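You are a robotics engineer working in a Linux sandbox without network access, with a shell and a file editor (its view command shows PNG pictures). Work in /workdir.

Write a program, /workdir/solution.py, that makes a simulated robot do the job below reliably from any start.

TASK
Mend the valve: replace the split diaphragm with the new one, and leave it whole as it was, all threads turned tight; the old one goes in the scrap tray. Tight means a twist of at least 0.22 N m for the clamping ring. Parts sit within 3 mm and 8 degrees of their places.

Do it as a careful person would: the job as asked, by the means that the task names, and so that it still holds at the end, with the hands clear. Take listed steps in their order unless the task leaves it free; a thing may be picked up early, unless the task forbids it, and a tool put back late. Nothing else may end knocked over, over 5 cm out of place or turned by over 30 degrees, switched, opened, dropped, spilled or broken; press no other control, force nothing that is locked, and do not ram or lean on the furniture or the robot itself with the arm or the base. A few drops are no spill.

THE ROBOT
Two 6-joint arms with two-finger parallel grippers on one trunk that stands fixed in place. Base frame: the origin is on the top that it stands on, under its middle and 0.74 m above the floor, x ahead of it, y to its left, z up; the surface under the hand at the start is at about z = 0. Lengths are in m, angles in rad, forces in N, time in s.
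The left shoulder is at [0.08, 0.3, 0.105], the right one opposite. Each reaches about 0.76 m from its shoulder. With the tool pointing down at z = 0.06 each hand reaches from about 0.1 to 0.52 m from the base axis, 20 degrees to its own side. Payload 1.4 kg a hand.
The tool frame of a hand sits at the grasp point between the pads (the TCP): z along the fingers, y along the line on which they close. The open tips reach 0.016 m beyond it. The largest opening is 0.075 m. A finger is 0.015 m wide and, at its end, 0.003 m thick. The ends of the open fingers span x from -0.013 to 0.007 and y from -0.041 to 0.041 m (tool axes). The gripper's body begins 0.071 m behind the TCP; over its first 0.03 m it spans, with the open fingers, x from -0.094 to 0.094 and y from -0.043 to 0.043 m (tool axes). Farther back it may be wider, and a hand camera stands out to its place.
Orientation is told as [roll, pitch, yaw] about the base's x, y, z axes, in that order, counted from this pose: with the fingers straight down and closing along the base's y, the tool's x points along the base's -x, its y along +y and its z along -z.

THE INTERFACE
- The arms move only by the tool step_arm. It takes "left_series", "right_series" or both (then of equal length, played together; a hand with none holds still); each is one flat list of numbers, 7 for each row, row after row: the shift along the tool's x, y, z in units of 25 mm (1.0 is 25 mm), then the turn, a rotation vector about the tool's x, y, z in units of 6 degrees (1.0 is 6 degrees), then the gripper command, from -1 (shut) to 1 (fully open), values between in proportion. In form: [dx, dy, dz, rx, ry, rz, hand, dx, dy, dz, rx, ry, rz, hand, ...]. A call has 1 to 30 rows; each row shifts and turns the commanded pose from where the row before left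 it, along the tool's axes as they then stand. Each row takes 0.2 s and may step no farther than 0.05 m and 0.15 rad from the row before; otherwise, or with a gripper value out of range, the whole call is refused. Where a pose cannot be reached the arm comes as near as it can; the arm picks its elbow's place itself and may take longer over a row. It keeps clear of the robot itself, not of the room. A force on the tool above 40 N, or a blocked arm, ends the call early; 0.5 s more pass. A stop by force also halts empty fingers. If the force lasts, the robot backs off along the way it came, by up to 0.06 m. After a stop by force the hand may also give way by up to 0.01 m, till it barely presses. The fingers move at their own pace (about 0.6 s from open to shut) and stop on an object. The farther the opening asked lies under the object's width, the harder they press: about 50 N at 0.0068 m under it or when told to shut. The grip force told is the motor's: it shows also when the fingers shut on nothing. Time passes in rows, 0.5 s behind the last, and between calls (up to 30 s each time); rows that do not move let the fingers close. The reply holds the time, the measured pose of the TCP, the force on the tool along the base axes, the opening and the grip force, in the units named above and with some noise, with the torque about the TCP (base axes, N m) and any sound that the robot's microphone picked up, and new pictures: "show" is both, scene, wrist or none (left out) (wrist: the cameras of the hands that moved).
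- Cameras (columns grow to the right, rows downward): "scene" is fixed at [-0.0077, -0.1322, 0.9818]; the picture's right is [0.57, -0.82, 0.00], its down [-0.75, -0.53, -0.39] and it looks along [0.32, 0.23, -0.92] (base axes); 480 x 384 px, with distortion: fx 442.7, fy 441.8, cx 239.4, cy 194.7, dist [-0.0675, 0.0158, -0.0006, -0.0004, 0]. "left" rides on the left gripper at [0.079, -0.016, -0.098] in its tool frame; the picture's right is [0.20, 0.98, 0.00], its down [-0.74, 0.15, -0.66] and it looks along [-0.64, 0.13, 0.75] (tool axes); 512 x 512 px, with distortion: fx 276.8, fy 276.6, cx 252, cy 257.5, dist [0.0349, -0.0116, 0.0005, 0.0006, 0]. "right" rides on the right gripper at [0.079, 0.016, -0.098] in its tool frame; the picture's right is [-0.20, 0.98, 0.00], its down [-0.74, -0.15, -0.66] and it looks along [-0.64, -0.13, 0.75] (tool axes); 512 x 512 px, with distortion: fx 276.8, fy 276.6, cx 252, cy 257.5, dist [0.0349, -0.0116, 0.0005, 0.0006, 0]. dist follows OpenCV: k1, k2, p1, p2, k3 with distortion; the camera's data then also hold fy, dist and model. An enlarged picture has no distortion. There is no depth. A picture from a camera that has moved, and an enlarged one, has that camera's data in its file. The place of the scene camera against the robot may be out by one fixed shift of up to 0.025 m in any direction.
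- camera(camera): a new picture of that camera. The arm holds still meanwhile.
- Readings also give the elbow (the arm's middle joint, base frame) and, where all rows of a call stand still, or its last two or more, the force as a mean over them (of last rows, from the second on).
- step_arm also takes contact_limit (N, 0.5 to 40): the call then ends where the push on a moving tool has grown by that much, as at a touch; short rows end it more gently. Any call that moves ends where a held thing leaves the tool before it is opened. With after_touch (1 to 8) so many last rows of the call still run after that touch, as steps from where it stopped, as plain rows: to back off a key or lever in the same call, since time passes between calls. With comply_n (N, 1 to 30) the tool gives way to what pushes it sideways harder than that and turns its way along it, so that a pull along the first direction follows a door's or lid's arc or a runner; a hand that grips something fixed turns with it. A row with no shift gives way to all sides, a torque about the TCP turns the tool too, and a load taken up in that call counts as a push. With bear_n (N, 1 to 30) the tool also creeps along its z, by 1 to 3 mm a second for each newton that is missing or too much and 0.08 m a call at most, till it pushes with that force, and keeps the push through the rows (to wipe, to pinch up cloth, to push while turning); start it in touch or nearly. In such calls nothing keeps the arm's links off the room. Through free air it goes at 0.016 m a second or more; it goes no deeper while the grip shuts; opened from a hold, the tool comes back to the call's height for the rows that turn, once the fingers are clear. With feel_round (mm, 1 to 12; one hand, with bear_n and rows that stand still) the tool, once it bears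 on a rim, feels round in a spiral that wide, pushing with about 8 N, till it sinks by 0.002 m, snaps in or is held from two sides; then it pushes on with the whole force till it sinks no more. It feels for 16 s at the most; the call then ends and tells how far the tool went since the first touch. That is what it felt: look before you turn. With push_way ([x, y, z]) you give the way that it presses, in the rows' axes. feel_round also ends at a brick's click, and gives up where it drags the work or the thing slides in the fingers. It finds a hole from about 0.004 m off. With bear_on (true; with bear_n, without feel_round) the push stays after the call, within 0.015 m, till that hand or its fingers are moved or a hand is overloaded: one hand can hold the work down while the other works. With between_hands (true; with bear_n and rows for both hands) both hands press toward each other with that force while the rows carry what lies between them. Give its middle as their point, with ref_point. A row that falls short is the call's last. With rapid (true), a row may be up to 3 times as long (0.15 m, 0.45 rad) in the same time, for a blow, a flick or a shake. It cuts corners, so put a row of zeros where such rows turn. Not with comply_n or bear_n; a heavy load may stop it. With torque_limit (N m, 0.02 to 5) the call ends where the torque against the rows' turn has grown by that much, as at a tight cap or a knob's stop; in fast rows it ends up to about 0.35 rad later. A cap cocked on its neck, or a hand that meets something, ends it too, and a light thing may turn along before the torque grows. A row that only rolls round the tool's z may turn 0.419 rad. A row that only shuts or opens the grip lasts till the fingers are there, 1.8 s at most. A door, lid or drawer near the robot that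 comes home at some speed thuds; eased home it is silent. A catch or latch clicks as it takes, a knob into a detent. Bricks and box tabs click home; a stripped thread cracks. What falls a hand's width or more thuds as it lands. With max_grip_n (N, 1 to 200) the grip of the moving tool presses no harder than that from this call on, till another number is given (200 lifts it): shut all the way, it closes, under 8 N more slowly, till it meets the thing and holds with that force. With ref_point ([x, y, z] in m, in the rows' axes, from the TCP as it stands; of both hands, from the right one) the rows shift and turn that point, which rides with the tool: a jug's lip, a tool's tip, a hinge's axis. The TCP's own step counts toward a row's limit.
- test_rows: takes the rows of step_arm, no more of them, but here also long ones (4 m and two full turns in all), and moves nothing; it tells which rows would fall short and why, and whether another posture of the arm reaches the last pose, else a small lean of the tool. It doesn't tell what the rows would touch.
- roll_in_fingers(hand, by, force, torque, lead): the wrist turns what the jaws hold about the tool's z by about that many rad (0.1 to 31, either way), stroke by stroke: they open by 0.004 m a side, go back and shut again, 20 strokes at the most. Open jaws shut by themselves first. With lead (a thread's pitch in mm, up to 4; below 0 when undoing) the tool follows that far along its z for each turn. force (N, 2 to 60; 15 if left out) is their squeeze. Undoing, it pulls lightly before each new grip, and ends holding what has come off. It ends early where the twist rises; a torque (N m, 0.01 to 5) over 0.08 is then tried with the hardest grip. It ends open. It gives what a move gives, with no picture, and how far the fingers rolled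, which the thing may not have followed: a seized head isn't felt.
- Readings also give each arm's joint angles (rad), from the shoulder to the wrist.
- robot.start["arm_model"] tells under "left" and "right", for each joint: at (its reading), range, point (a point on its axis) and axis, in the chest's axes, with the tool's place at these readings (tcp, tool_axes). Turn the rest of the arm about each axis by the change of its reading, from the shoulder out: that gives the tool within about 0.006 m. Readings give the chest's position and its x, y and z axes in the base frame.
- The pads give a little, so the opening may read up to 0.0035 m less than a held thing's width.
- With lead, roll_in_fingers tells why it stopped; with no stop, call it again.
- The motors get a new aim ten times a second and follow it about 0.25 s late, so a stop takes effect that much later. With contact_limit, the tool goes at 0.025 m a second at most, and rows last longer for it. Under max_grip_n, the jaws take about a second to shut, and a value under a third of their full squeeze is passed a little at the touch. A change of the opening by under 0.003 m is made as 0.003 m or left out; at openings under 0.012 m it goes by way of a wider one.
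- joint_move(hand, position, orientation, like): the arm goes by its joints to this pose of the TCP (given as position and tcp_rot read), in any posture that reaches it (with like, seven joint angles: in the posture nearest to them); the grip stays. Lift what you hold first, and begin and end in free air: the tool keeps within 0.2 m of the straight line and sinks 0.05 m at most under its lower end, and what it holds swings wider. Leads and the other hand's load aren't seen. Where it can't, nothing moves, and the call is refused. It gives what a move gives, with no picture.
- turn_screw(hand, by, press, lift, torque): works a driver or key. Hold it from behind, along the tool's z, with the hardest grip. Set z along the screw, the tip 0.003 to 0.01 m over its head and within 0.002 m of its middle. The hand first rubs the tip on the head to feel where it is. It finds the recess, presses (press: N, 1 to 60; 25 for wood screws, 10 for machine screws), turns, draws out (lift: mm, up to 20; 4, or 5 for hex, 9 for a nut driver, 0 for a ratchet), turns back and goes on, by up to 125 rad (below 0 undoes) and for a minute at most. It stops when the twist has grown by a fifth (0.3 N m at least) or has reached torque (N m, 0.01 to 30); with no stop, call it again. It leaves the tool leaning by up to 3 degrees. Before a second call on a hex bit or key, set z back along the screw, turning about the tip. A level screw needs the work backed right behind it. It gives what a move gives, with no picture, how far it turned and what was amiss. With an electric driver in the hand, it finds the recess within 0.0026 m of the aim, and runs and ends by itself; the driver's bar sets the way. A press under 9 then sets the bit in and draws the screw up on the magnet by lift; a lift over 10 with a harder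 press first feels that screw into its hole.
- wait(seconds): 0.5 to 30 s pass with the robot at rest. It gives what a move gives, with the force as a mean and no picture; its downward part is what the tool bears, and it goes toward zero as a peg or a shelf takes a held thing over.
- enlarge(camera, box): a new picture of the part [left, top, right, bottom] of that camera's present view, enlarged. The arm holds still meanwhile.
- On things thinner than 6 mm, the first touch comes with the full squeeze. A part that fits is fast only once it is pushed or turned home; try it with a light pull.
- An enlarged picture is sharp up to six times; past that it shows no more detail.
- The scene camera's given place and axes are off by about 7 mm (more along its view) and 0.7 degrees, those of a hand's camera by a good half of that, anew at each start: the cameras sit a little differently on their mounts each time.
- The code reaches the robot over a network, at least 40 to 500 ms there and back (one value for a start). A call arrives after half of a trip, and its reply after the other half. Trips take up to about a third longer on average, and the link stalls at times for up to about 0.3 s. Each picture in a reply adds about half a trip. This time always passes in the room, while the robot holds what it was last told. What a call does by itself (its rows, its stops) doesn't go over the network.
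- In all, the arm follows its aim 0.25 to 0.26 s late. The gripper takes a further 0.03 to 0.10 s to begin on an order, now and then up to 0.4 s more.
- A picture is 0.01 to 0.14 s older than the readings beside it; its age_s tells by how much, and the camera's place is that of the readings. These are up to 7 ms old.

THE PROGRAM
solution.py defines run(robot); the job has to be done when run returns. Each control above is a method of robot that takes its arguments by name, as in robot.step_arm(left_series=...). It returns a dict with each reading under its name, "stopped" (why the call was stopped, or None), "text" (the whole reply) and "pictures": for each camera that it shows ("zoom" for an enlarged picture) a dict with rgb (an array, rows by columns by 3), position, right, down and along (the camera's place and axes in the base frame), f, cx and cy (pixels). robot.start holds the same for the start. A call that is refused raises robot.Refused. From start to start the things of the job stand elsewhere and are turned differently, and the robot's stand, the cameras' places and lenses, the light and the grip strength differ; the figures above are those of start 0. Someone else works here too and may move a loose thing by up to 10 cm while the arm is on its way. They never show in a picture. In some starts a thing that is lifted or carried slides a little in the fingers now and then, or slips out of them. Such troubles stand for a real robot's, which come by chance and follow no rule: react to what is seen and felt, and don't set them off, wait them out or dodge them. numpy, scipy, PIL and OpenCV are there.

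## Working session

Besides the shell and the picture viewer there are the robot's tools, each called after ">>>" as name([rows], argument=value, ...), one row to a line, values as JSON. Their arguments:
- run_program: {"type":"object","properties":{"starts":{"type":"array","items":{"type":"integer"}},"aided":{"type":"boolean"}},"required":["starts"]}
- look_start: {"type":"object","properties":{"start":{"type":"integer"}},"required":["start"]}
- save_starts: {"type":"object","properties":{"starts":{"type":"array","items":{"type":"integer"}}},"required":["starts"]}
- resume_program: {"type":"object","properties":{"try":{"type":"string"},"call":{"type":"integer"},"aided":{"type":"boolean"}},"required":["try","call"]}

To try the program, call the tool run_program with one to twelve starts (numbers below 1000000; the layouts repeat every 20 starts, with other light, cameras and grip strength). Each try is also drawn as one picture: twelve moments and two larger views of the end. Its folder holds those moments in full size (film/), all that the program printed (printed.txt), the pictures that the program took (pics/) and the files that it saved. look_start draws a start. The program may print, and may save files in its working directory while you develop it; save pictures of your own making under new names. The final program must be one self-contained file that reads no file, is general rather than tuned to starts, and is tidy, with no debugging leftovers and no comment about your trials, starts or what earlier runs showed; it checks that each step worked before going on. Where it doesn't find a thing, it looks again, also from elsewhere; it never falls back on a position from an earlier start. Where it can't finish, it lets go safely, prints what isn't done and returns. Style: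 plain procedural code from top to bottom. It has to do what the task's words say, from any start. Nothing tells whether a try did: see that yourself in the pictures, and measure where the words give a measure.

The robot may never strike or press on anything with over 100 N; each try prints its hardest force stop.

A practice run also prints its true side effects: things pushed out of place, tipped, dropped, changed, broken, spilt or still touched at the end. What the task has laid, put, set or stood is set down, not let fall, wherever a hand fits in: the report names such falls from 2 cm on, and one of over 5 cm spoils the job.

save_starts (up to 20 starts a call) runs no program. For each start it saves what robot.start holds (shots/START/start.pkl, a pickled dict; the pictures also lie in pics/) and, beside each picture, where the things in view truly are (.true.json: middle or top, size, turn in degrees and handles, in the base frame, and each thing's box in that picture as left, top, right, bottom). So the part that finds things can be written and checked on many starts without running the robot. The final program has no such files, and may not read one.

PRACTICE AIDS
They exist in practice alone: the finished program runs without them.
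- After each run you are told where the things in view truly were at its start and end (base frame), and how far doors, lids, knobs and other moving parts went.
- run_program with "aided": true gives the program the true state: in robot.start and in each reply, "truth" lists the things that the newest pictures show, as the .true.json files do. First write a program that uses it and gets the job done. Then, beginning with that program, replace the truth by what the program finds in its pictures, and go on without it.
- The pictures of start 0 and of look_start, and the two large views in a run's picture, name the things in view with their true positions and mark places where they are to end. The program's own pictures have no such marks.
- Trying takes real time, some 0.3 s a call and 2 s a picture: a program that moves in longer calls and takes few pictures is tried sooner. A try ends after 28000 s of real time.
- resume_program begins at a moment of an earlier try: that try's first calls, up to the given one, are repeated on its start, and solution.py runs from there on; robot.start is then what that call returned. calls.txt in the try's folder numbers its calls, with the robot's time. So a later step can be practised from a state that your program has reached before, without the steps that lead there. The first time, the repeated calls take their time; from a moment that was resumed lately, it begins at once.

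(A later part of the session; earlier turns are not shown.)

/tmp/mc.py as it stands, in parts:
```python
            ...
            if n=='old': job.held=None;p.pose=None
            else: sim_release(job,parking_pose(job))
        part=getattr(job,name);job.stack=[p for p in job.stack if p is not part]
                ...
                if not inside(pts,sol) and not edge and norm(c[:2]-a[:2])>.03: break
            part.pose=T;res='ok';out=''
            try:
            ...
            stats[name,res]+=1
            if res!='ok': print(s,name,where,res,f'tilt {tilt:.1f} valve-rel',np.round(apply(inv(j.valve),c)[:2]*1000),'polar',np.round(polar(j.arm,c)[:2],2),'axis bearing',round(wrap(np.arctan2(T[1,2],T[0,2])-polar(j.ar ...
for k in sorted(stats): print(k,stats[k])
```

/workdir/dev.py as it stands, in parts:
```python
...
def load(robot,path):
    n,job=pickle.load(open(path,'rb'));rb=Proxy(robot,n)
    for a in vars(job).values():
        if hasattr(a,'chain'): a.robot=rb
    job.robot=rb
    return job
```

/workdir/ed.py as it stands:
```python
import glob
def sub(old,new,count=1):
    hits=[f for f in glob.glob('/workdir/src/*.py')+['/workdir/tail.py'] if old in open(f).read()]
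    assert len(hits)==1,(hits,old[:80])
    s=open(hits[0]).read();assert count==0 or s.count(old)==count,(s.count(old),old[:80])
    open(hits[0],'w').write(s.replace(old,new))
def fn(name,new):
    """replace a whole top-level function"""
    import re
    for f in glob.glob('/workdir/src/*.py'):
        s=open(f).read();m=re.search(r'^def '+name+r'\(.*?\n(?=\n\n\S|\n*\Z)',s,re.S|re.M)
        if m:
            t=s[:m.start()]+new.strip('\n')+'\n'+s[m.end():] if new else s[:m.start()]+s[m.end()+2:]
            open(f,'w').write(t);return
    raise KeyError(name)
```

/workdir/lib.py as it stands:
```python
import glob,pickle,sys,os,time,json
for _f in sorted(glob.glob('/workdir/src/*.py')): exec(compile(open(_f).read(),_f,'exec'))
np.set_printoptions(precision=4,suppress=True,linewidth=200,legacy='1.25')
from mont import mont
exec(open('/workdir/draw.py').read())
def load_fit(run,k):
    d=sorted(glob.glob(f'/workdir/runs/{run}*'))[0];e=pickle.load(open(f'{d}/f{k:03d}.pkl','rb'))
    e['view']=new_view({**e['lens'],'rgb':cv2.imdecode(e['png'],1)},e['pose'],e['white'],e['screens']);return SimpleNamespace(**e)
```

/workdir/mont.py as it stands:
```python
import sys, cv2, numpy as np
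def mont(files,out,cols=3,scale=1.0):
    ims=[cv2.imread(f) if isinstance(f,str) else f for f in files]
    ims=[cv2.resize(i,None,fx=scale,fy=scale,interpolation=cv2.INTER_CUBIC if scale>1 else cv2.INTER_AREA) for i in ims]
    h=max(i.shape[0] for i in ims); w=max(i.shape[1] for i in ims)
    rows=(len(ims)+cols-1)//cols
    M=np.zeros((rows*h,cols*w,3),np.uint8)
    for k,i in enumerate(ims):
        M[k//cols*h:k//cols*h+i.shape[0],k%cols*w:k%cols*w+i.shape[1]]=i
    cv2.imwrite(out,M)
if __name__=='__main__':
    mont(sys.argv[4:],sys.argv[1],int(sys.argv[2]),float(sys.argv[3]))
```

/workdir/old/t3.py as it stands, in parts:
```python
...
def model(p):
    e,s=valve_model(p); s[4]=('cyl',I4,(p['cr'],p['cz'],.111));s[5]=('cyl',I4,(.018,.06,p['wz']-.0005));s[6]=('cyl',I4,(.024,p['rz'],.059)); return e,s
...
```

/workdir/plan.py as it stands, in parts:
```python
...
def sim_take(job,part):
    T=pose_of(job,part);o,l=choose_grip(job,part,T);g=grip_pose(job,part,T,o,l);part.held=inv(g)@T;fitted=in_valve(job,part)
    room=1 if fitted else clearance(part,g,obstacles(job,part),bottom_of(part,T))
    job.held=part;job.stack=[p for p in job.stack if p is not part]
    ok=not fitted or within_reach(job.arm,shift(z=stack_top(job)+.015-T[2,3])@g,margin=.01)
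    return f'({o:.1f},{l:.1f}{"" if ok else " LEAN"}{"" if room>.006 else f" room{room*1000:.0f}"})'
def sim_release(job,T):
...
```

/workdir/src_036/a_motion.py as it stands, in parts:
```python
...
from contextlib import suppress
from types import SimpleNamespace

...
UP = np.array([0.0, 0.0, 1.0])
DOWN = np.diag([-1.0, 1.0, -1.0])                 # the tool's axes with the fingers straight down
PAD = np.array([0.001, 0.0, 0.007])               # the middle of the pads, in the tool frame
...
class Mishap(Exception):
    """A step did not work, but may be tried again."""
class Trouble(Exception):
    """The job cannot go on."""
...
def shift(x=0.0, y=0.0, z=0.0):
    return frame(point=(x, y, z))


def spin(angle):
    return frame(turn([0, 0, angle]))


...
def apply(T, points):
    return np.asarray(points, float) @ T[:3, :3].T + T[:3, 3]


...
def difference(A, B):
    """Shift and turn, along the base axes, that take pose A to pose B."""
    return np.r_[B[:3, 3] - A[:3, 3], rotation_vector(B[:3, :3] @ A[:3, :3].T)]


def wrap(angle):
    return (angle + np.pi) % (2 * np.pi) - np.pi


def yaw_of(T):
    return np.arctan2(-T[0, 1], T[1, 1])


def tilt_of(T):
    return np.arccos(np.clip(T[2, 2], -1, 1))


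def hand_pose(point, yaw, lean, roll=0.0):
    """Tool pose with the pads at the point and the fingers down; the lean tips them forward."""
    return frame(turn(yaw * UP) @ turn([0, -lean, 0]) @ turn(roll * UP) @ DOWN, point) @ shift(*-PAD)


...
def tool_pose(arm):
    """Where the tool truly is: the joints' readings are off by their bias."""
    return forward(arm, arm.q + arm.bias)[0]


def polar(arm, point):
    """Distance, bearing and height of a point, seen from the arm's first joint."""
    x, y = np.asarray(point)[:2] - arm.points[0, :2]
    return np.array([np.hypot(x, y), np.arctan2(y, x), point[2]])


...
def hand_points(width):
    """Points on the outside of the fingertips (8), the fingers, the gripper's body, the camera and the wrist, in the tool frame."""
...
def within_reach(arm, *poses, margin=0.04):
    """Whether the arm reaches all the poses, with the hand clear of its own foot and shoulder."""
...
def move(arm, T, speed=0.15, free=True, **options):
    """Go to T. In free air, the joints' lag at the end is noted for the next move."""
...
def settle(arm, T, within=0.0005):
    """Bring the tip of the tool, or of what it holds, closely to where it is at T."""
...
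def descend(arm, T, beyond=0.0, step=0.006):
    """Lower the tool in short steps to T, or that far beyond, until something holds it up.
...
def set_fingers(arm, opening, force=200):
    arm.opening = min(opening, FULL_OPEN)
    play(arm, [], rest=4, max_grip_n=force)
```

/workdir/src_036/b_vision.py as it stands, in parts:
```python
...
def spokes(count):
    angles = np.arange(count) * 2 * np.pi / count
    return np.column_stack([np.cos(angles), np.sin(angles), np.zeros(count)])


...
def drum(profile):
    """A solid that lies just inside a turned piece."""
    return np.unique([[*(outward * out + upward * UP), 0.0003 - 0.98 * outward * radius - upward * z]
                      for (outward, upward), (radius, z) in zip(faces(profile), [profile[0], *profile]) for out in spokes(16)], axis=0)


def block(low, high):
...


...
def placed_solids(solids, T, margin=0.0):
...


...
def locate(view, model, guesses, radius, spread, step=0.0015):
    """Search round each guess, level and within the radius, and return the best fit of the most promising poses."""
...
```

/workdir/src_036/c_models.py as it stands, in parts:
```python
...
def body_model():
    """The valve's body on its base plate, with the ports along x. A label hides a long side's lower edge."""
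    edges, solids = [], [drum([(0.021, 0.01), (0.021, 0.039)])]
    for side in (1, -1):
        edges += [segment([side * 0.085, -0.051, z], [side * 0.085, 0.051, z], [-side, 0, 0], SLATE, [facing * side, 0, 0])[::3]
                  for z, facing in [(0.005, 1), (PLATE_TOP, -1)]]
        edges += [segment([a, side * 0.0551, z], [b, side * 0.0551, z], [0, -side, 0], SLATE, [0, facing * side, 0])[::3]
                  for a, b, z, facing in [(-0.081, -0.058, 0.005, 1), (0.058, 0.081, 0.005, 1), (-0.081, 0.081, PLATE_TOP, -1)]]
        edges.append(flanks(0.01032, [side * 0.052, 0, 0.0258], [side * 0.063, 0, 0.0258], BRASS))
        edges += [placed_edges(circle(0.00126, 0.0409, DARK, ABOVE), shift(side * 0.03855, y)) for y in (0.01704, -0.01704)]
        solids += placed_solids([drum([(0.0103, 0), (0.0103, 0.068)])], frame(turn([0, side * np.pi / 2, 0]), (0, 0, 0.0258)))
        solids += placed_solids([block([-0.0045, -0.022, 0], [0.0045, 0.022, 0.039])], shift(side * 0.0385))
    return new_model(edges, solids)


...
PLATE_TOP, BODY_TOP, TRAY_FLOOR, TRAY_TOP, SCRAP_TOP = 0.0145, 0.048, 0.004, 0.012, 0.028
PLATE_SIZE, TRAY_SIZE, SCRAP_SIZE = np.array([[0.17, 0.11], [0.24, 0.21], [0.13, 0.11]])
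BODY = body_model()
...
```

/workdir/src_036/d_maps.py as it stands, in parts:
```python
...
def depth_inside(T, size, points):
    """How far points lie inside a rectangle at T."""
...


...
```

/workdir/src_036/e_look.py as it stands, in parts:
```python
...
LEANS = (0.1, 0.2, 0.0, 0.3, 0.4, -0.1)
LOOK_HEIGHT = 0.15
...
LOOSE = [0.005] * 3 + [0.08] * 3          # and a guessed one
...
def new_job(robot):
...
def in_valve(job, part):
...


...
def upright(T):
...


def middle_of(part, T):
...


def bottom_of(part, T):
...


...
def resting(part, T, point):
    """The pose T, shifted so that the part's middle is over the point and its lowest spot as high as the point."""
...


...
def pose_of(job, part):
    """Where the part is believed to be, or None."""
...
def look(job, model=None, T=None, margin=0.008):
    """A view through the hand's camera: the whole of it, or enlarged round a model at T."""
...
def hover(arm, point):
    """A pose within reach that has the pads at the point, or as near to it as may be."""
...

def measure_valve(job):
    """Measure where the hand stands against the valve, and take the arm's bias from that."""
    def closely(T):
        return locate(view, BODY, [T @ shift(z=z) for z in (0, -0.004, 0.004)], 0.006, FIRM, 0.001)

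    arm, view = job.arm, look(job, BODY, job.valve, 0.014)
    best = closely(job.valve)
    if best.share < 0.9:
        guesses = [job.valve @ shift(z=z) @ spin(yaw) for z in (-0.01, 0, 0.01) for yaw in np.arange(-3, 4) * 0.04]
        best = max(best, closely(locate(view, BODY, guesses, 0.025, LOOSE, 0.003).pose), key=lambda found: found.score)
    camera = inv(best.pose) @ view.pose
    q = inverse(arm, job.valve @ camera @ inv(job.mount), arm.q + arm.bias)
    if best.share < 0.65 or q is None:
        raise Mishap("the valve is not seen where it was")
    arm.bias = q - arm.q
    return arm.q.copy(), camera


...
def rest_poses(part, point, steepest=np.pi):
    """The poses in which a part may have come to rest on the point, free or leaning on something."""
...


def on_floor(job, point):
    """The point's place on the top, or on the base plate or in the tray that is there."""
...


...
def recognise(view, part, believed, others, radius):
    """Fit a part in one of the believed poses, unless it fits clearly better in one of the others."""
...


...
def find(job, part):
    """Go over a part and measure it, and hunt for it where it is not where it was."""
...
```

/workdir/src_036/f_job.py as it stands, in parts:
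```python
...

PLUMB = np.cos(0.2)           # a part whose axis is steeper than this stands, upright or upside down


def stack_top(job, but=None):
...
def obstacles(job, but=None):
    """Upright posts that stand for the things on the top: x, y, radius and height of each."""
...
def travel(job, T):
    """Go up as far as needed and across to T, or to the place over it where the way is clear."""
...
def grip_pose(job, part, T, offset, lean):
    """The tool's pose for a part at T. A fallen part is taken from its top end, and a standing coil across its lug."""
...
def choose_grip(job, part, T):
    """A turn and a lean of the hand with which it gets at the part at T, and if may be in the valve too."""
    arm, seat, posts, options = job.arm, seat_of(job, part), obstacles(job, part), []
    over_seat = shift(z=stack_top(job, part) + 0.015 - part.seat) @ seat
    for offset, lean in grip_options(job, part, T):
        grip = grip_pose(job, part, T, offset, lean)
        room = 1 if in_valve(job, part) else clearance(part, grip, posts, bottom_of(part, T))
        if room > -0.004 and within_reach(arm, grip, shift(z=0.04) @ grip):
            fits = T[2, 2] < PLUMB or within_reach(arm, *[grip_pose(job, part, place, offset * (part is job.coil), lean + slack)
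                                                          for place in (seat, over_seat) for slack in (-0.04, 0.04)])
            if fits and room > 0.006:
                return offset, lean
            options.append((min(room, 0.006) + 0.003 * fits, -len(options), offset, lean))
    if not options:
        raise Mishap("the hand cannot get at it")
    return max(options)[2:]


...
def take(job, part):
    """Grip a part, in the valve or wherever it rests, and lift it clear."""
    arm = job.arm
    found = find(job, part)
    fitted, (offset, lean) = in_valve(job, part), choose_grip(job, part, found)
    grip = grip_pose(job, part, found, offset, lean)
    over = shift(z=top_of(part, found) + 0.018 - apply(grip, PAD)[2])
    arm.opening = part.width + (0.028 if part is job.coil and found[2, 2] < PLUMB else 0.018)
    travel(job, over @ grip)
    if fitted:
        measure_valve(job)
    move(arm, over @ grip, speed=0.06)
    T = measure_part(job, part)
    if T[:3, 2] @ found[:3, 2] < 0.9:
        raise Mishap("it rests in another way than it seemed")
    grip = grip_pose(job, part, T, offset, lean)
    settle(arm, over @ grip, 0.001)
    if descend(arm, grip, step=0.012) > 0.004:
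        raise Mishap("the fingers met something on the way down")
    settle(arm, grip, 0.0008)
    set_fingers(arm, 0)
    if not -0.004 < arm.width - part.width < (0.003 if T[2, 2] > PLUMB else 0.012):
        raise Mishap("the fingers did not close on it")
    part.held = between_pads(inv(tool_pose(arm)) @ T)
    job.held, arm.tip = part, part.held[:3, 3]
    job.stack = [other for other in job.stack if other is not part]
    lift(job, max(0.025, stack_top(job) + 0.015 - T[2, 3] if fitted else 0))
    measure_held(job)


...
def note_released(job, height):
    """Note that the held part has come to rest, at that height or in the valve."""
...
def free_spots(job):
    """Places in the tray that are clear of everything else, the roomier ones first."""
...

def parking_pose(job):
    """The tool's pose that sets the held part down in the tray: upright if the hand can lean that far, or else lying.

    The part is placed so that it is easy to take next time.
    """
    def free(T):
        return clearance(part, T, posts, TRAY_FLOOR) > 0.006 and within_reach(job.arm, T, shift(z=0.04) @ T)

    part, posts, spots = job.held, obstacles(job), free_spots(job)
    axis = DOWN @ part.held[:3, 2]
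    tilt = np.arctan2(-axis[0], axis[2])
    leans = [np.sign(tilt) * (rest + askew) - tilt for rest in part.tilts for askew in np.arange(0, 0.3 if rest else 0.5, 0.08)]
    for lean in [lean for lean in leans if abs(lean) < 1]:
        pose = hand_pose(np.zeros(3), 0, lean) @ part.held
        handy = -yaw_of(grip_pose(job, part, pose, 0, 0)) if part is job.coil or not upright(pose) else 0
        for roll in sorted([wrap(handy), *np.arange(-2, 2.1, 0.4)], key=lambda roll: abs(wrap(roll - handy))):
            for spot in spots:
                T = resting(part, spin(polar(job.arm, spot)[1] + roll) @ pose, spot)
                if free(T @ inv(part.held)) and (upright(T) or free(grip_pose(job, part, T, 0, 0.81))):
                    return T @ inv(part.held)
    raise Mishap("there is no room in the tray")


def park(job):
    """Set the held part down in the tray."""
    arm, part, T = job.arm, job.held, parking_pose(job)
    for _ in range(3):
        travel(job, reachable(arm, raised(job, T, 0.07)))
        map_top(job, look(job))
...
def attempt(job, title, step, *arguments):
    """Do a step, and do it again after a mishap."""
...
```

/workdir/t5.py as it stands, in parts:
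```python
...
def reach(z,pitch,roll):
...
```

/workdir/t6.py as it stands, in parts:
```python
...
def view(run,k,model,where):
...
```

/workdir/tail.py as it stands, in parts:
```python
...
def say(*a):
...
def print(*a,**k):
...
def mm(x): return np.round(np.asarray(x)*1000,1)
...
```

View /workdir/v/a.png

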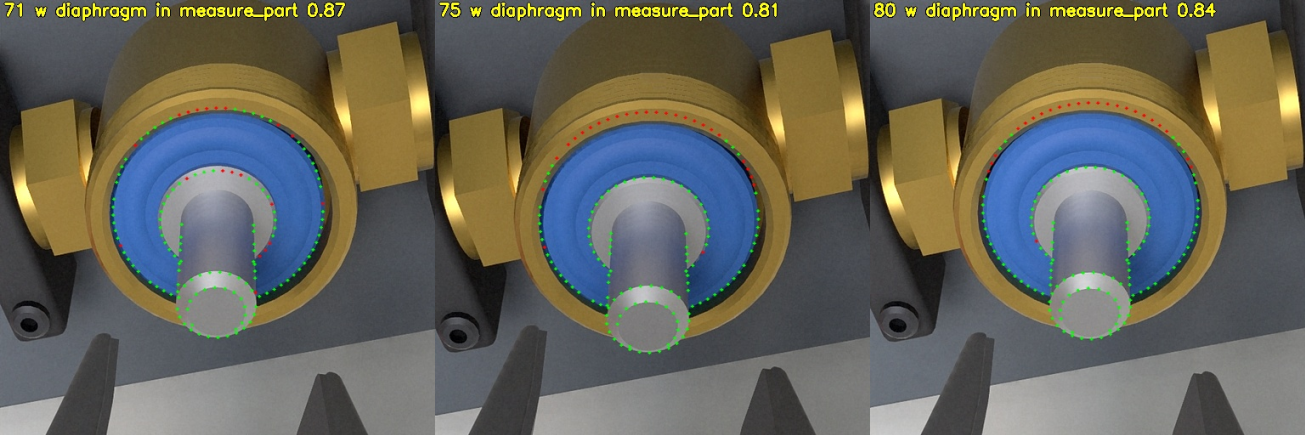

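```bash
cd /workdir && cat > /tmp/e.py <<'EOF'
from ed import *
sub('''    edges, solids = [], [drum([(0.021, 0.01), (0.021, 0.039)])]
''','''    edges, solids = [], [drum([(0.021, 0.01), (0.021, 0.039)])]
    for angle in np.arange(12) * np.pi / 6:
        solids += placed_solids([block([0.0172, -0.005, 0.038], [0.02, 0.005, 0.0475])], spin(angle))
''')
EOF
./py /tmp/e.py; cat > /tmp/t.py <<'EOF'
from lib import *
st=pickle.load(open('shots/0/start.pkl','rb'));job=new_job(SimpleNamespace(start=st))
for run in sorted(glob.glob('runs/03[67]_*')):
    out=run[5:]+' '
    for l in open(run+'/log.txt'):
        if l.startswith('== '): stage=int(l.split()[1])
        if l.startswith('  fit') and 'measure_part' in l and (stage==11 or stage==12 and 'check_seated' in l):
            k=int(l.split()[1]);e=load_fit(run[5:],k)
            if norm(e.T[:2,3]-e.valve[:2,3])>.01: continue
            part=job.old if stage==11 else job.new
            e.view.screens=e.view.screens+placed_solids(BODY.solids[1:13],e.valve)
            seat=e.valve@shift(z=part.seat);believed=[shift(z=z)@seat for z in (0,.003,.006,.009)]
            T,share,_=recognise(e.view,part,believed,rest_poses(part,believed[1][:3,3],.7),.006)
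            f=lambda T:' '.join(f'{x:.1f}' for x in (T[:3,3]-seat[:3,3])*1000)
            out+=f'| {f(e.T)} ({e.share:.2f}) > {f(T)} ({share:.2f}) '
    print(out,flush=True)
EOF
./py /tmp/t.py
```

```text
036_start0 | 1.6 -1.2 -0.3 (0.81) > 1.6 -1.2 -0.3 (0.78) | 1.9 -1.3 -0.4 (0.87) > 1.7 -0.9 -0.0 (0.80) | -0.1 0.1 1.3 (0.81) > -0.4 0.4 1.7 (0.93) 
036_start1 | 1.3 -1.0 -0.1 (0.86) > 1.4 -1.0 -0.3 (0.90) | 0.8 0.1 1.1 (0.82) > 0.7 0.1 1.2 (0.88) | 0.2 0.3 1.6 (0.81) > 0.1 0.3 1.6 (0.95) 
036_start13 | 1.3 -1.8 -0.3 (0.83) > 1.3 -2.0 -0.4 (0.81) | 0.1 -0.7 1.4 (0.81) > 0.2 -0.8 1.1 (0.88) | -0.8 0.5 2.3 (0.87) > -0.7 0.4 2.1 (0.93) 
036_start14 | 1.8 -0.8 -0.1 (0.88) > 1.8 -0.8 -0.1 (0.88) | 1.7 -1.0 0.3 (0.84) > 1.4 -0.9 0.7 (0.82) | -0.2 0.2 1.4 (0.83) > -0.3 0.3 1.5 (0.95) 
036_start17 | 1.9 -0.3 -0.1 (0.87) > 1.9 -0.3 -0.2 (0.86) | -0.1 -1.5 1.5 (0.83) > 0.2 -1.6 1.0 (0.87) | -0.0 0.6 2.0 (0.79) > -0.1 0.6 2.0 (0.92) 
036_start18 | 1.6 -0.4 0.0 (0.87) > 1.2 -0.3 0.6 (0.86) | 0.9 -0.7 0.8 (0.83) > 0.6 -0.6 1.3 (0.83) | -0.4 0.1 1.2 (0.82) > -0.4 0.2 1.2 (0.94) 
036_start19 | 1.5 -0.6 0.1 (0.87) > 1.5 -0.7 -0.1 (0.88) | 0.8 0.0 0.1 (0.85) > 0.8 0.0 -0.0 (0.86) | -0.1 0.7 1.8 (0.87) > -0.2 0.7 1.8 (0.95) 
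036_start20 | 1.8 -1.5 -0.5 (0.83) > 1.2 -0.9 0.6 (0.79) | 1.6 -1.9 -1.1 (0.84) > 0.6 -0.8 0.6 (0.88) | 1.1 -0.4 0.8 (0.81) > 0.8 -0.0 1.2 (0.92) 
036_start23 | 1.9 -0.6 -0.4 (0.86) > 1.8 -0.5 -0.2 (0.85) | 2.5 -0.9 -0.8 (0.81) > 2.4 -0.7 -0.5 (0.78) | -0.5 0.4 1.7 (0.88) > -0.4 0.4 1.6 (0.95) 
036_start6 | 1.9 -1.1 -0.6 (0.81) > 1.7 -0.7 -0.4 (0.85) | 2.4 -0.9 -0.3 (0.83) > 0.8 -0.1 2.0 (0.81) | -0.6 -0.1 1.5 (0.86) > -0.5 -0.1 1.4 (0.93) 
036_start8 | 0.8 -0.0 0.4 (0.76) > 0.7 -0.0 0.7 (0.89) | -0.7 0.1 2.5 (0.79) > 0.2 -0.1 1.2 (0.89) | -0.0 0.1 1.7 (0.86) > 0.2 0.0 1.4 (0.94) 
036_start9 | 1.3 -2.0 -0.2 (0.78) > 0.5 -0.7 1.5 (0.80) | 1.7 -2.7 -1.3 (0.88) > 1.7 -2.9 -1.2 (0.83) | -0.6 0.9 2.1 (0.83) > -0.5 0.8 1.9 (0.97) 
037_start100 | 1.2 -1.0 0.1 (0.84) > 1.1 -0.6 0.8 (0.84) | 1.1 -1.0 0.5 (0.88) > 1.2 -1.1 0.0 (0.86) | -0.1 0.1 1.4 (0.90) > -0.0 0.0 1.3 (0.96) 
037_start101 | 1.9 -0.0 -0.3 (0.77) > 1.1 0.4 0.9 (0.89) | 3.9 -0.9 -2.6 (0.88) > 3.8 -0.8 -2.2 (0.84) | -0.1 0.7 1.9 (0.87) > 0.0 0.6 1.7 (0.95) 
037_start102 | 1.2 -1.0 0.3 (0.88) > 1.3 -1.0 -0.1 (0.87) | 1.5 -0.9 0.3 (0.81) > 1.4 -0.7 0.5 (0.79) | -0.4 0.2 2.2 (0.79) > -0.4 0.2 2.2 (0.93) 
037_start103 | 2.4 -2.0 -2.7 (0.91) > 0.2 -0.8 1.0 (0.90) | 0.2 -1.1 0.1 (0.79) > -0.3 -1.0 0.9 (0.92) | 2.2 -1.6 -1.7 (0.87) > -0.1 -0.5 1.5 (0.92) | 0.5 -0.1 1.1 (0.84) > 0.3 0.1 1.4 (0.94) 
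037_start104 | -0.3 1.0 2.1 (0.81) > -0.5 1.0 2.2 (0.86) | 0.2 1.4 1.1 (0.80) > -0.2 1.5 1.6 (0.84) | -0.8 0.2 1.9 (0.88) > -0.6 0.1 1.6 (0.95) 
037_start105 | 1.0 -0.8 0.6 (0.81) > 0.8 -0.7 0.8 (0.88) | 2.6 -1.9 -1.8 (0.87) > 0.2 -0.9 1.4 (0.89) | -0.2 0.3 1.3 (0.90) > -0.3 0.4 1.4 (0.98) 
037_start106 | 1.4 -0.6 0.3 (0.89) > 1.4 -0.6 0.2 (0.89) | 1.8 -0.8 0.1 (0.84) > 1.3 -0.6 0.7 (0.81) | -0.4 0.1 1.4 (0.86) > -0.5 0.1 1.5 (0.94) 
037_start107 | 1.7 0.1 0.0 (0.80) > 1.4 0.2 0.4 (0.86) | 1.0 0.2 1.2 (0.80) > 0.8 0.3 1.6 (0.88) | -0.3 0.2 1.3 (0.89) > -0.4 0.2 1.3 (0.97) 
037_start108 | 3.4 -0.3 -1.2 (0.83) > 2.2 -0.2 0.4 (0.79) | 1.2 -0.7 0.4 (0.86) > 1.0 -0.6 0.7 (0.86) | -0.6 0.2 1.8 (0.88) > -0.6 0.2 1.7 (0.95) 
037_start109 | 1.1 -1.6 -0.1 (0.81) > 0.8 -1.2 0.3 (0.79) | 1.5 -2.2 -1.4 (0.82) > 0.4 -0.9 0.6 (0.87) | -0.1 0.5 1.4 (0.86) > -0.4 1.0 2.1 (0.98) 
037_start110 | 1.2 -1.3 -0.2 (0.81) > 0.8 -0.9 0.5 (0.81) | 1.1 -2.4 -1.0 (0.84) > -0.2 -0.8 1.6 (0.88) | -0.3 0.8 1.9 (0.90) > -0.4 0.9 2.1 (0.97) 
037_start111 | 0.7 0.5 1.8 (0.78) > 0.7 0.5 1.7 (0.88) | 2.7 -2.6 -1.2 (0.82) > 0.5 -0.5 2.4 (0.76) | 2.1 -2.8 -1.3 (0.83) > -0.4 -0.4 1.6 (0.96) | -0.0 0.7 1.6 (0.90) > -0.1 0.7 1.6 (0.96) 
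```

```bash
cd /workdir && cat > /tmp/e.py <<'EOF'
from ed import *
sub('''def measure_valve(job):
''','''def search_valve(job):
    """Look for the valve all round its place, from higher up, in case it has been moved."""
    travel(job, hover(job.arm, apply(job.valve, (LOOK_HEIGHT + 0.03) * UP)))
    guesses = [job.valve @ spin(yaw) for yaw in np.arange(-11, 12) * 0.07]
    T, share, _ = locate(look(job, BODY), BODY, guesses, 0.11, LOOSE, 0.0035)
    if share > 0.75:
        job.valve = shift(*T[:2, 3]) @ spin(yaw_of(T))


def measure_valve(job):
''')
sub('''    if best.share < 0.65 or q is None:
''','''    if best.share < 0.65 or q is None:
        search_valve(job)
''')
fn('clearance','''
def clearance(T, opening, posts, floor):
    """How far the hand at T keeps from the posts and, but for its fingertips, from the floor."""
    points = apply(T, hand_points(opening))
    beside = norm(points[:, None, :2] - posts[:, :2], axis=2) - posts[:, 2]
    return min(np.maximum(beside, points[:, 2:] - posts[:, 3] + 0.004).min(), points[16:, 2].min() - floor + 0.002)
''')
sub('clearance(part, grip, posts, bottom_of(part, T))','clearance(grip, part.width + PLAY, posts, bottom_of(part, T))')
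sub('''and if may be in the valve too."""''','''and if may be in the valve too, or None."""''')
sub('''    if not options:
        raise Mishap("the hand cannot get at it")
    return max(options)[2:]
''','''    return max(options)[2:] if options else None


def nudge_poses(job, part):
    """The tool's poses before and after a push that takes a loose part toward open ground within easy reach."""
    def worth(point):
        room = (norm(posts[:, :2] - point[:2], axis=1) - posts[:, 2])[posts[:, 3] > floor + 0.004].min()
        return min(room, 0.06) - 0.5 * max(0.04, abs(polar(arm, point)[0] - 0.3))

    arm, posts, floor = job.arm, obstacles(job, part), bottom_of(part, part.pose)
    points, middle = apply(part.pose, part.model.hull), np.r_[middle_of(part, part.pose)[:2], floor + 0.014]
    for way in sorted(spokes(24), key=lambda way: -worth(middle + 0.04 * way) - worth(middle + 0.02 * way)):
        behind = middle - (((middle - points) @ way).max() + 0.014) * way
        for roll, lean in product((0, 0.8, -0.8, 1.6, -1.6), LEANS):
            poses = [hand_pose(behind + far * way, polar(arm, middle)[1] + roll, lean) for far in (0, 0.025, 0.05)]
            if min(clearance(T, 0, posts, floor) for T in poses) > 0.002 and within_reach(arm, *poses):
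                return poses[0], poses[-1]
    raise Mishap("the hand cannot get at it")


def nudge(job, part):
    """Push a part out of a place in which the hand cannot grip it."""
    arm, (start, end) = job.arm, nudge_poses(job, part)
    set_fingers(arm, 0, 10)
    travel(job, start)
    if descend(arm, start, step=0.012) < 0.004:
        move(arm, end, speed=0.02, free=False)
        part.pose = shift(*0.7 * (end - start)[:3, 3]) @ part.pose
    travel(job, tool_pose(arm))
''')
sub('from types import','from itertools import product\nfrom types import')
sub('''    fitted, (offset, lean) = in_valve(job, part), choose_grip(job, part, found)
    grip = grip_pose(job, part, found, offset, lean)
''','''    fitted, option = in_valve(job, part), choose_grip(job, part, found)
    if option is None:
        if not fitted:
            nudge(job, part)
        raise Mishap("the hand could not get at it")
    grip = grip_pose(job, part, found, *option)
''')
sub('''    grip = grip_pose(job, part, T, offset, lean)
    settle(''','''    grip = grip_pose(job, part, T, *option)
    settle(''')
sub('''part.width + (0.028 if part is job.coil and found[2, 2] < PLUMB else 0.018)''','''part.width + PLAY + (0.01 if part is job.coil and found[2, 2] < PLUMB else 0.0)''')
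sub('''upright or upside down
''','''upright or upside down
PLAY = 0.018                  # how much wider than a part the fingers open
''')
fn('parking_pose','''
def parking_pose(job):
    """The tool's pose that sets the held part down in the tray: upright if the hand can lean that far, or else lying.

    Where there is room, the part is placed so that it is easy to take next time.
    """
    def free(T):
        return clearance(T, part.width + PLAY, posts, TRAY_FLOOR) > 0.006 and within_reach(job.arm, T, shift(z=0.04) @ T)

    part, posts, spots, awkward = job.held, obstacles(job), free_spots(job), []
    axis = DOWN @ part.held[:3, 2]
    tilt = np.arctan2(-axis[0], axis[2])
    leans = [np.sign(tilt) * (rest + askew) - tilt
             for rest in part.tilts for askew in np.arange(0, 0.3 if rest else 0.5, 0.08)]
    for lean in [lean for lean in leans if abs(lean) < 1]:
        pose = hand_pose(np.zeros(3), 0, lean) @ part.held
        handy = -yaw_of(grip_pose(job, part, pose, 0, 0)) if part is job.coil or not upright(pose) else 0
        rolls = sorted([wrap(handy), *np.arange(-2, 2.1, 0.4)], key=lambda roll: abs(wrap(roll - handy)))
        for roll, spot in product(rolls, spots):
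            T = resting(part, spin(polar(job.arm, spot)[1] + roll) @ pose, spot)
            if free(T @ inv(part.held)):
                if upright(T) or free(grip_pose(job, part, T, 0, 0.81)):
                    return T @ inv(part.held)
                awkward.append(T @ inv(part.held))
    if not awkward:
        raise Mishap("there is no room in the tray")
    return awkward[0]
''')
EOF
./py /tmp/e.py; python lint.py
python - <<'EOF'
s=open('/workdir/plan.py').read()
s=s.replace("T=pose_of(job,part);o,l=choose_grip(job,part,T);","""pre=''
    for _ in range(5):
        T=pose_of(job,part);opt=choose_grip(job,part,T)
        if opt: break
        a,b=nudge_poses(job,part);pre+='NUDGE';m=middle_of(part,T)+.7*(b-a)[:3,3];part.pose=resting(part,T,on_floor(job,m))
    else: raise Mishap('nudged in vain')
    o,l=opt;""").replace("clearance(part,g,obstacles","clearance(g,part.width+PLAY,obstacles").replace("return f'({o","return pre+f'({o")
open('/workdir/plan.py','w').write(s)
s=open('/tmp/mc.py').read()
s=s.replace("if res!='ok': print","if res!='ok' or 'NUDGE' in out: print").replace("            part.pose=T;res","            if name=='old' and depth_inside(j.scrap,SCRAP_SIZE,c)>0: continue\n            part.pose=T;res")
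open('/tmp/mc.py','w').write(s)
EOF
(timeout 560 ./py /tmp/mc.py 1 > /tmp/mc1.txt &  timeout 560 ./py /tmp/mc.py 2 > /tmp/mc2.txt; wait); cat /tmp/mc1.txt /tmp/mc2.txt | cut -c1-190
```

```text
unused []
lines 1644 longest 145 over 125: 22
0 cap way the hand cannot get at it at 0 tilt 1.5 valve-rel [ 20. -29.] polar [ 0.26 -1.15] axis bearing -2.8 
1 old tray the hand cannot get at it at 0 tilt 0.0 valve-rel [344. -52.] polar [ 0.58 -1.12] axis bearing 1.1 
1 new tray ok tilt 2.0 valve-rel [-200.  138.] polar [0.31 0.17] axis bearing -2.4 NUDGE(3.1,-0.6)(0.0,0.1)
2 coil way ok tilt 1.6 valve-rel [-70.  39.] polar [ 0.2  -0.59] axis bearing -3.1 NUDGE(-0.3,0.1 room5)(0.0,0.8)(0.0,0.1)
3 cap valve the hand cannot get at it at 0 tilt 1.5 valve-rel [-14. -33.] polar [ 0.26 -0.68] axis bearing 1.3 
4 ring valve the hand cannot get at it at 0 tilt 1.6 valve-rel [ 31. -40.] polar [ 0.26 -0.44] axis bearing -0.8 
5 tube way the hand cannot get at it at 0 tilt 1.8 valve-rel [-129.  -37.] polar [ 0.28 -0.3 ] axis bearing -2.9 
5 old tray the hand cannot get at it at 0 tilt 2.0 valve-rel [298.  54.] polar [ 0.61 -1.01] axis bearing 1.8 
5 new valve ok tilt 2.0 valve-rel [ 10. -39.] polar [ 0.34 -0.72] axis bearing 0.1 NUDGE(2.8,0.3 room5)(0.0,0.8)(0.0,0.1)
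6 old tray the hand cannot get at it at 0 tilt 2.0 valve-rel [ 81. 352.] polar [ 0.6  -0.98] axis bearing -1.8 
6 new valve ok tilt 2.0 valve-rel [-32. -33.] polar [ 0.25 -0.46] axis bearing -1.5 NUDGE(0.3,0.1 room5)(0.0,0.8)(0.0,-0.1)
7 coil valve the hand cannot get at it at 0 tilt 1.6 valve-rel [41. 31.] polar [ 0.28 -0.79] axis bearing 1.5 
9 tube tray the hand cannot get at it at 0 tilt 1.8 valve-rel [-95. 215.] polar [ 0.28 -0.27] axis bearing 2.5 
11 tube tray the hand cannot get at it at 0 tilt 1.8 valve-rel [-287. -100.] polar [0.29 0.15] axis bearing 2.3 
13 ring way the hand cannot get at it at 0 tilt 1.6 valve-rel [-124.   57.] polar [ 0.12 -1.11] axis bearing 0.1 
17 old way the hand cannot get at it at 0 tilt 2.0 valve-rel [28. 29.] polar [ 0.32 -0.47] axis bearing -2.5 
19 old tray the hand cannot get at it at 0 tilt 0.0 valve-rel [214. 182.] polar [ 0.57 -0.99] axis bearing 1.0 
('cap', 'ok') 98
('cap', 'the hand cannot get at it at 0') 2
('coil', 'ok') 99
('coil', 'the hand cannot get at it at 0') 1
('new', 'ok') 100
('old', 'ok') 42
('old', 'the hand cannot get at it at 0') 5
('ring', 'ok') 98
('ring', 'the hand cannot get at it at 0') 2
('tube', 'ok') 97
('tube', 'the hand cannot get at it at 0') 3
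1 cap way ok tilt 1.5 valve-rel [-30.  34.] polar [ 0.28 -0.51] axis bearing 2.9 NUDGENUDGE(-0.3,0.5 room6)(0.0,0.1)
1 ring tray ok tilt 1.6 valve-rel [-243.   65.] polar [0.24 0.32] axis bearing 1.1 NUDGE(0.0,0.3)(0.0,0.8)(-1.0,0.1)
2 ring tray ok tilt 1.6 valve-rel [-203.  203.] polar [0.26 0.31] axis bearing -1.8 NUDGE(0.0,0.5)(0.0,0.1)
2 tube valve ok tilt 1.8 valve-rel [61. 28.] polar [ 0.32 -0.82] axis bearing -1.1 NUDGE(-0.3,-0.4 room5)(0.0,0.8)(0.0,0.1)
2 old tray the hand cannot get at it at 0 tilt 2.0 valve-rel [363.  69.] polar [ 0.62 -0.89] axis bearing -1.2 
3 tube tray ok tilt 1.8 valve-rel [-265.   40.] polar [0.34 0.17] axis bearing 1.4 NUDGE(0.3,0.7)(0.0,0.1)
3 tube way ok tilt 1.8 valve-rel [-224.  -14.] polar [0.28 0.12] axis bearing 2.1 NUDGE(0.0,0.7)(0.0,0.1)
3 new tray ok tilt 2.0 valve-rel [-267.  -29.] polar [0.28 0.28] axis bearing 0.2 NUDGE(3.1,-0.3)(0.0,0.8)(0.0,0.1)
5 cap valve the hand cannot get at it at 0 tilt 1.5 valve-rel [-20.  32.] polar [ 0.38 -0.54] axis bearing -1.7 
5 old tray the hand cannot get at it at 0 tilt 2.0 valve-rel [290.  61.] polar [ 0.61 -1.  ] axis bearing -0.8 
5 new valve the hand cannot get at it at 0 tilt 2.0 valve-rel [-21. -28.] polar [ 0.33 -0.62] axis bearing 0.9 
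6 old valve the hand cannot get at it at 0 tilt 2.0 valve-rel [-1. 33.] polar [ 0.3  -0.67] axis bearing -2.5 
7 coil valve the hand cannot get at it at 0 tilt 1.6 valve-rel [ 23. -43.] polar [ 0.22 -0.65] axis bearing 1.2 
8 ring tray ok tilt 1.6 valve-rel [-234. -102.] polar [0.35 0.36] axis bearing 2.5 NUDGE(0.0,0.8)(0.0,0.1)
9 coil tray ok tilt 1.6 valve-rel [-93. 178.] polar [ 0.27 -0.39] axis bearing -2.7 NUDGE(0.0,0.7)(0.0,0.1)
9 new valve the hand cannot get at it at 0 tilt 2.0 valve-rel [-19. -27.] polar [ 0.33 -1.12] axis bearing 2.4 
10 tube tray the hand cannot get at it at 0 tilt 1.8 valve-rel [-59. 325.] polar [0.3  0.21] axis bearing 1.4 
11 tube way ok tilt 1.8 valve-rel [-42.  33.] polar [ 0.31 -0.82] axis bearing 2.0 NUDGENUDGE(0.0,-0.1)(0.0,0.8)(0.0,0.1)
11 tube valve ok tilt 1.8 valve-rel [ 11. -40.] polar [ 0.25 -1.05] axis bearing 1.4 NUDGENUDGE(-0.3,-0.2)(0.0,0.8)(0.0,0.1)
11 old tray ok tilt 0.0 valve-rel [ 54. 265.] polar [ 0.55 -0.96] axis bearing 1.0 NUDGE(0.0,0.4)
13 cap valve ok tilt 1.5 valve-rel [ 22. -34.] polar [ 0.3  -1.18] axis bearing 0.2 NUDGENUDGE(3.1,-0.2)(0.0,0.1)
13 coil tray ok tilt 0.0 valve-rel [-179.  271.] polar [0.17 0.57] axis bearing -0.6 NUDGE(0.0,0.1)
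13 tube tray ok tilt 1.8 valve-rel [-101.  266.] polar [0.21 0.2 ] axis bearing 0.3 NUDGE(3.4,-0.2 room6)(0.0,0.8)(0.0,0.1)
13 new tray the hand cannot get at it at 0 tilt 2.0 valve-rel [-96. 347.] polar [0.27 0.37] axis bearing 1.7 
16 old way ok tilt 2.0 valve-rel [  3. -37.] polar [ 0.4  -0.66] axis bearing -0.3 NUDGE(2.8,0.2 room3)
16 old valve ok tilt 2.0 valve-rel [ 30. -34.] polar [ 0.42 -0.67] axis bearing 0.3 NUDGENUDGE(2.8,0.6 room3)
17 cap valve ok tilt 1.5 valve-rel [-23. -40.] polar [ 0.26 -0.68] axis bearing -0.6 NUDGE(3.1,-0.3)(0.0,0.1)
18 new way ok tilt 2.0 valve-rel [-341.    5.] polar [0.25 1.06] axis bearing 2.5 NUDGE(0.0,0.2)(0.0,0.8)(0.0,0.1)
19 cap way the hand cannot get at it at 0 tilt 0.0 valve-rel [-17. -33.] polar [ 0.32 -0.55] axis bearing 0.6 
('cap', 'ok') 98
('cap', 'the hand cannot get at it at 0') 2
('coil', 'ok') 99
('coil', 'the hand cannot get at it at 0') 1
('new', 'ok') 97
('new', 'the hand cannot get at it at 0') 3
('old', 'ok') 52
('old', 'the hand cannot get at it at 0') 3
('ring', 'ok') 100
('tube', 'ok') 99
('tube', 'the hand cannot get at it at 0') 1
```

```bash
cd /workdir && cat > /tmp/e.py <<'EOF'
from ed import *
fn('nudge_poses','''
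def nudge_poses(job, part):
    """The tool's poses before and after a push that takes a loose part toward open ground within easy reach."""
    def worth(way, far):
        point = middle + far * way
        room = (norm(posts[:, :2] - point[:2], axis=1) - posts[:, 2])[posts[:, 3] > floor + 0.004].min()
        return min(room, 0.06) - 0.5 * max(0.04, abs(polar(arm, point)[0] - 0.3))

    arm, posts, floor = job.arm, obstacles(job, part), bottom_of(part, part.pose)
    points, middle = apply(part.pose, part.model.hull), np.r_[middle_of(part, part.pose)[:2], floor + 0.014]
    ways = [way for way in spokes(24) if min(worth(way, 0.015) + 0.003, worth(way, 0.03)) > worth(way, 0)]
    for least, way in product((0.003, -0.004), sorted(ways, key=lambda way: -worth(way, 0.03))):
        behind = middle - (((middle - points) @ way).max() + 0.012) * way
        for roll, lean in product((0, 0.8, -0.8, 1.6, -1.6), (0.1, 0.4, -0.2)):
            poses = [hand_pose(behind + far * way, polar(arm, middle)[1] + roll, lean) for far in (0, 0.02, 0.04)]
            if min(clearance(T, 0, posts, floor) for T in poses) > least and within_reach(arm, *poses):
                return poses[0], poses[-1]
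    raise Mishap("the hand cannot get at it")
''')
EOF
./py /tmp/e.py; (timeout 560 ./py /tmp/mc.py 1 > /tmp/mc1.txt &  timeout 560 ./py /tmp/mc.py 2 > /tmp/mc2.txt; wait); cat /tmp/mc1.txt /tmp/mc2.txt | grep -v " ok tilt\|old tray" | cut -c1-190
```

```text
0 cap way the hand cannot get at it at 0 tilt 1.5 valve-rel [ 20. -29.] polar [ 0.26 -1.15] axis bearing -2.8 
3 cap valve the hand cannot get at it at 0 tilt 1.5 valve-rel [-14. -33.] polar [ 0.26 -0.68] axis bearing 1.3 
17 old way the hand cannot get at it at 0 tilt 2.0 valve-rel [28. 29.] polar [ 0.32 -0.47] axis bearing -2.5 
('cap', 'ok') 98
('cap', 'the hand cannot get at it at 0') 2
('coil', 'ok') 100
('new', 'ok') 100
('old', 'ok') 42
('old', 'the hand cannot get at it at 0') 5
('ring', 'ok') 100
('tube', 'ok') 100
5 new valve the hand cannot get at it at 0 tilt 2.0 valve-rel [-21. -28.] polar [ 0.33 -0.62] axis bearing 0.9 
9 new valve the hand cannot get at it at 0 tilt 2.0 valve-rel [-19. -27.] polar [ 0.33 -1.12] axis bearing 2.4 
13 new tray the hand cannot get at it at 0 tilt 2.0 valve-rel [-96. 347.] polar [0.27 0.37] axis bearing 1.7 
19 cap way the hand cannot get at it at 0 tilt 0.0 valve-rel [-17. -33.] polar [ 0.32 -0.55] axis bearing 0.6 
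('cap', 'ok') 99
('cap', 'the hand cannot get at it at 0') 1
('coil', 'ok') 100
('new', 'ok') 97
('new', 'the hand cannot get at it at 0') 3
('old', 'ok') 53
('old', 'the hand cannot get at it at 0') 2
('ring', 'ok') 100
('tube', 'ok') 100
```

```bash
cd /workdir && cat exp.sh; ls runs | tail -30 | tr '\n' ' '; grep "^== " runs/037_start102/log.txt; head -5 runs/037_start102/calls.txt
```

```text
#!/bin/bash
# exp.sh RUN STEP file : run an experiment function exp(job) from a checkpoint
cd /workdir
d=$(ls -d runs/$1* | tail -1); grep "^== $2 " $d/log.txt
(cat src/*.py tail.py $3; echo "list_steps=lambda job:[('exp',exp)]"; echo "FIRST,LAST,RESUME,KEEP=0,0,'/workdir/$d/c$2.pkl',1") > solution.py
python -m py_compile solution.py
035_start16 035_start18 035_start6 035_start7 035_start8 035_start9 036_start0 036_start1 036_start13 036_start14 036_start17 036_start18 036_start19 036_start20 036_start23 036_start6 036_start8 036_start9 037_start100 037_start101 037_start102 037_start103 037_start104 037_start105 037_start106 037_start107 037_start108 037_start109 037_start110 037_start111 == 0 draw the right hand back call 0 real 0
== 1 calibrate the hand's camera call 1 real 1
== 2 find the valve call 3 real 3
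== 3 note how the coil is turned call 18 real 21
== 4 find the trays call 21 real 25
== 5 find the new diaphragm call 29 real 38
== 6 take the cap off call 34 real 105
== 7 take the coil off call 62 real 148
== 8 unscrew the ring call 90 real 193
== 9 take the ring off call 162 real 331
== 10 take the core tube off call 190 real 364
== 11 put the split diaphragm in the scrap tray call 219 real 399
== 12 put the new diaphragm in call 247 real 432
== 13 put the core tube on call 272 real 466
== 14 put the ring on call 299 real 504
== 15 turn the ring tight call 332 real 554
== 16 put the coil on call 451 real 735
== 17 put the cap on call 485 real 773
== 18 look the valve over call 515 real 802
1 3.2 s step_arm
2 7.5 s step_arm
3 7.6 s enlarge
4 7.8 s camera
5 13.7 s step_arm
```

```bash
cd /workdir && cat > /tmp/x.py <<'EOF'
_nudge=nudge
def nudge(job,part):
    a,b=nudge_poses(job,part);say('NUDGE',part.name,mm(middle_of(part,part.pose)),mm(apply(a,PAD)),mm(apply(b,PAD)));_nudge(job,part)
def drop(job,part,rel,height,lean):
    attempt(job,'take',lambda j:j.held is part or take(j,part))
    p=apply(job.valve,[*rel,height]);T=resting(part,hand_pose(p,polar(job.arm,p)[1],lean)@part.held,p)@inv(part.held)
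    travel(job,T);measure_valve(job);move(job.arm,T,speed=.05);note_released(job,PLATE_TOP);set_fingers(job.arm,job.arm.width+.012);travel(job,tool_pose(job.arm))
def exp(job):
    if getattr(job,'once',0): raise Trouble('again')
    job.once=1
    true=job.valve.copy();job.valve=shift(.05,-.06)@job.valve@spin(.3)
    def look_valve(j):
        travel(j,hover(j.arm,apply(j.valve,.12*UP)));measure_valve(j)
    attempt(job,'valve',look_valve);say('VALVE',mm(difference(true,job.valve)))
    drop(job,job.new,(0.022,-0.04),0.05,0.7)
    T=find(job,job.new);say('LIES',mm(apply(inv(job.valve),middle_of(job.new,T))),tilt_of(T),choose_grip(job,job.new,T))
    nudge(job,job.new)
    T=find(job,job.new);say('LIES',mm(middle_of(job.new,T)),tilt_of(T),choose_grip(job,job.new,T))
    attempt(job,'new',install,job.new)
    drop(job,job.cap,(-0.022,0.036),0.045,0.1)
    T=find(job,job.cap);say('LIES',mm(apply(inv(job.valve),middle_of(job.cap,T))),tilt_of(T),choose_grip(job,job.cap,T))
    attempt(job,'cap',take_off,job.cap)
    drop(job,job.tube,(0.02,-0.045),0.045,0.6)
    T=find(job,job.tube);say('LIES',mm(apply(inv(job.valve),middle_of(job.tube,T))),tilt_of(T),choose_grip(job,job.tube,T))
    nudge(job,job.tube)
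    T=find(job,job.tube);say('LIES',mm(middle_of(job.tube,T)),tilt_of(T),choose_grip(job,job.tube,T))
    attempt(job,'tube',install,job.tube)
EOF
./exp.sh 037_start102 12 /tmp/x.py
```

```text
== 12 put the new diaphragm in call 247 real 432
```

>>> resume_program(try="037_start102", call=247, aided=true)

```text
start 102: the program ran to its end; ended at 914 s after 222 calls; force stops 0; side effects: none; picture: runs/038_start102/film.png
truly, at the start (base frame, m): returned valve body middle [0.223, 0.108, 0.024], turned -63.0 degrees; new diaphragm middle [0.285, 0.361, 0.019], turned 56.0 degrees; solenoid coil middle [0.226, 0.11, 0.077], turned -63.0 degrees; clamping ring middle [0.223, 0.108, 0.049], turned -63.0 degrees; coil cap middle [0.223, 0.108, 0.104], turned -63.0 degrees; scrap tray top [0.369, -0.112, 0.004], turned -109.0 degrees; valve repair tray middle [0.317, 0.378, 0.006], turned -98.0 degrees; solenoid valve leaflet middle [0.587, 0.232, 0.133], turned -95.0 degrees; scrap tray middle [0.369, -0.112, 0.014], turned -109.0 degrees
truly, at the end (base frame, m): returned valve body middle [0.223, 0.108, 0.024], turned -63.0 degrees; core tube middle [0.223, 0.108, 0.077], turned -130.0 degrees; solenoid coil middle [0.372, 0.384, 0.024], turned -75.0 degrees; clamping ring middle [0.272, 0.448, 0.015], turned 59.0 degrees; coil cap middle [0.29, 0.309, 0.012], turned 76.0 degrees; split diaphragm middle [0.363, -0.08, 0.018], turned -65.0 degrees; scrap tray middle [0.369, -0.112, 0.014], turned -109.0 degrees; valve repair tray middle [0.317, 0.378, 0.006], turned -98.0 degrees; solenoid valve leaflet middle [0.587, 0.232, 0.133], turned -95.0 degrees
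Trying to valve: the valve is not seen where it was
core tube: it is not seen where it was
calls 469 real 245
```

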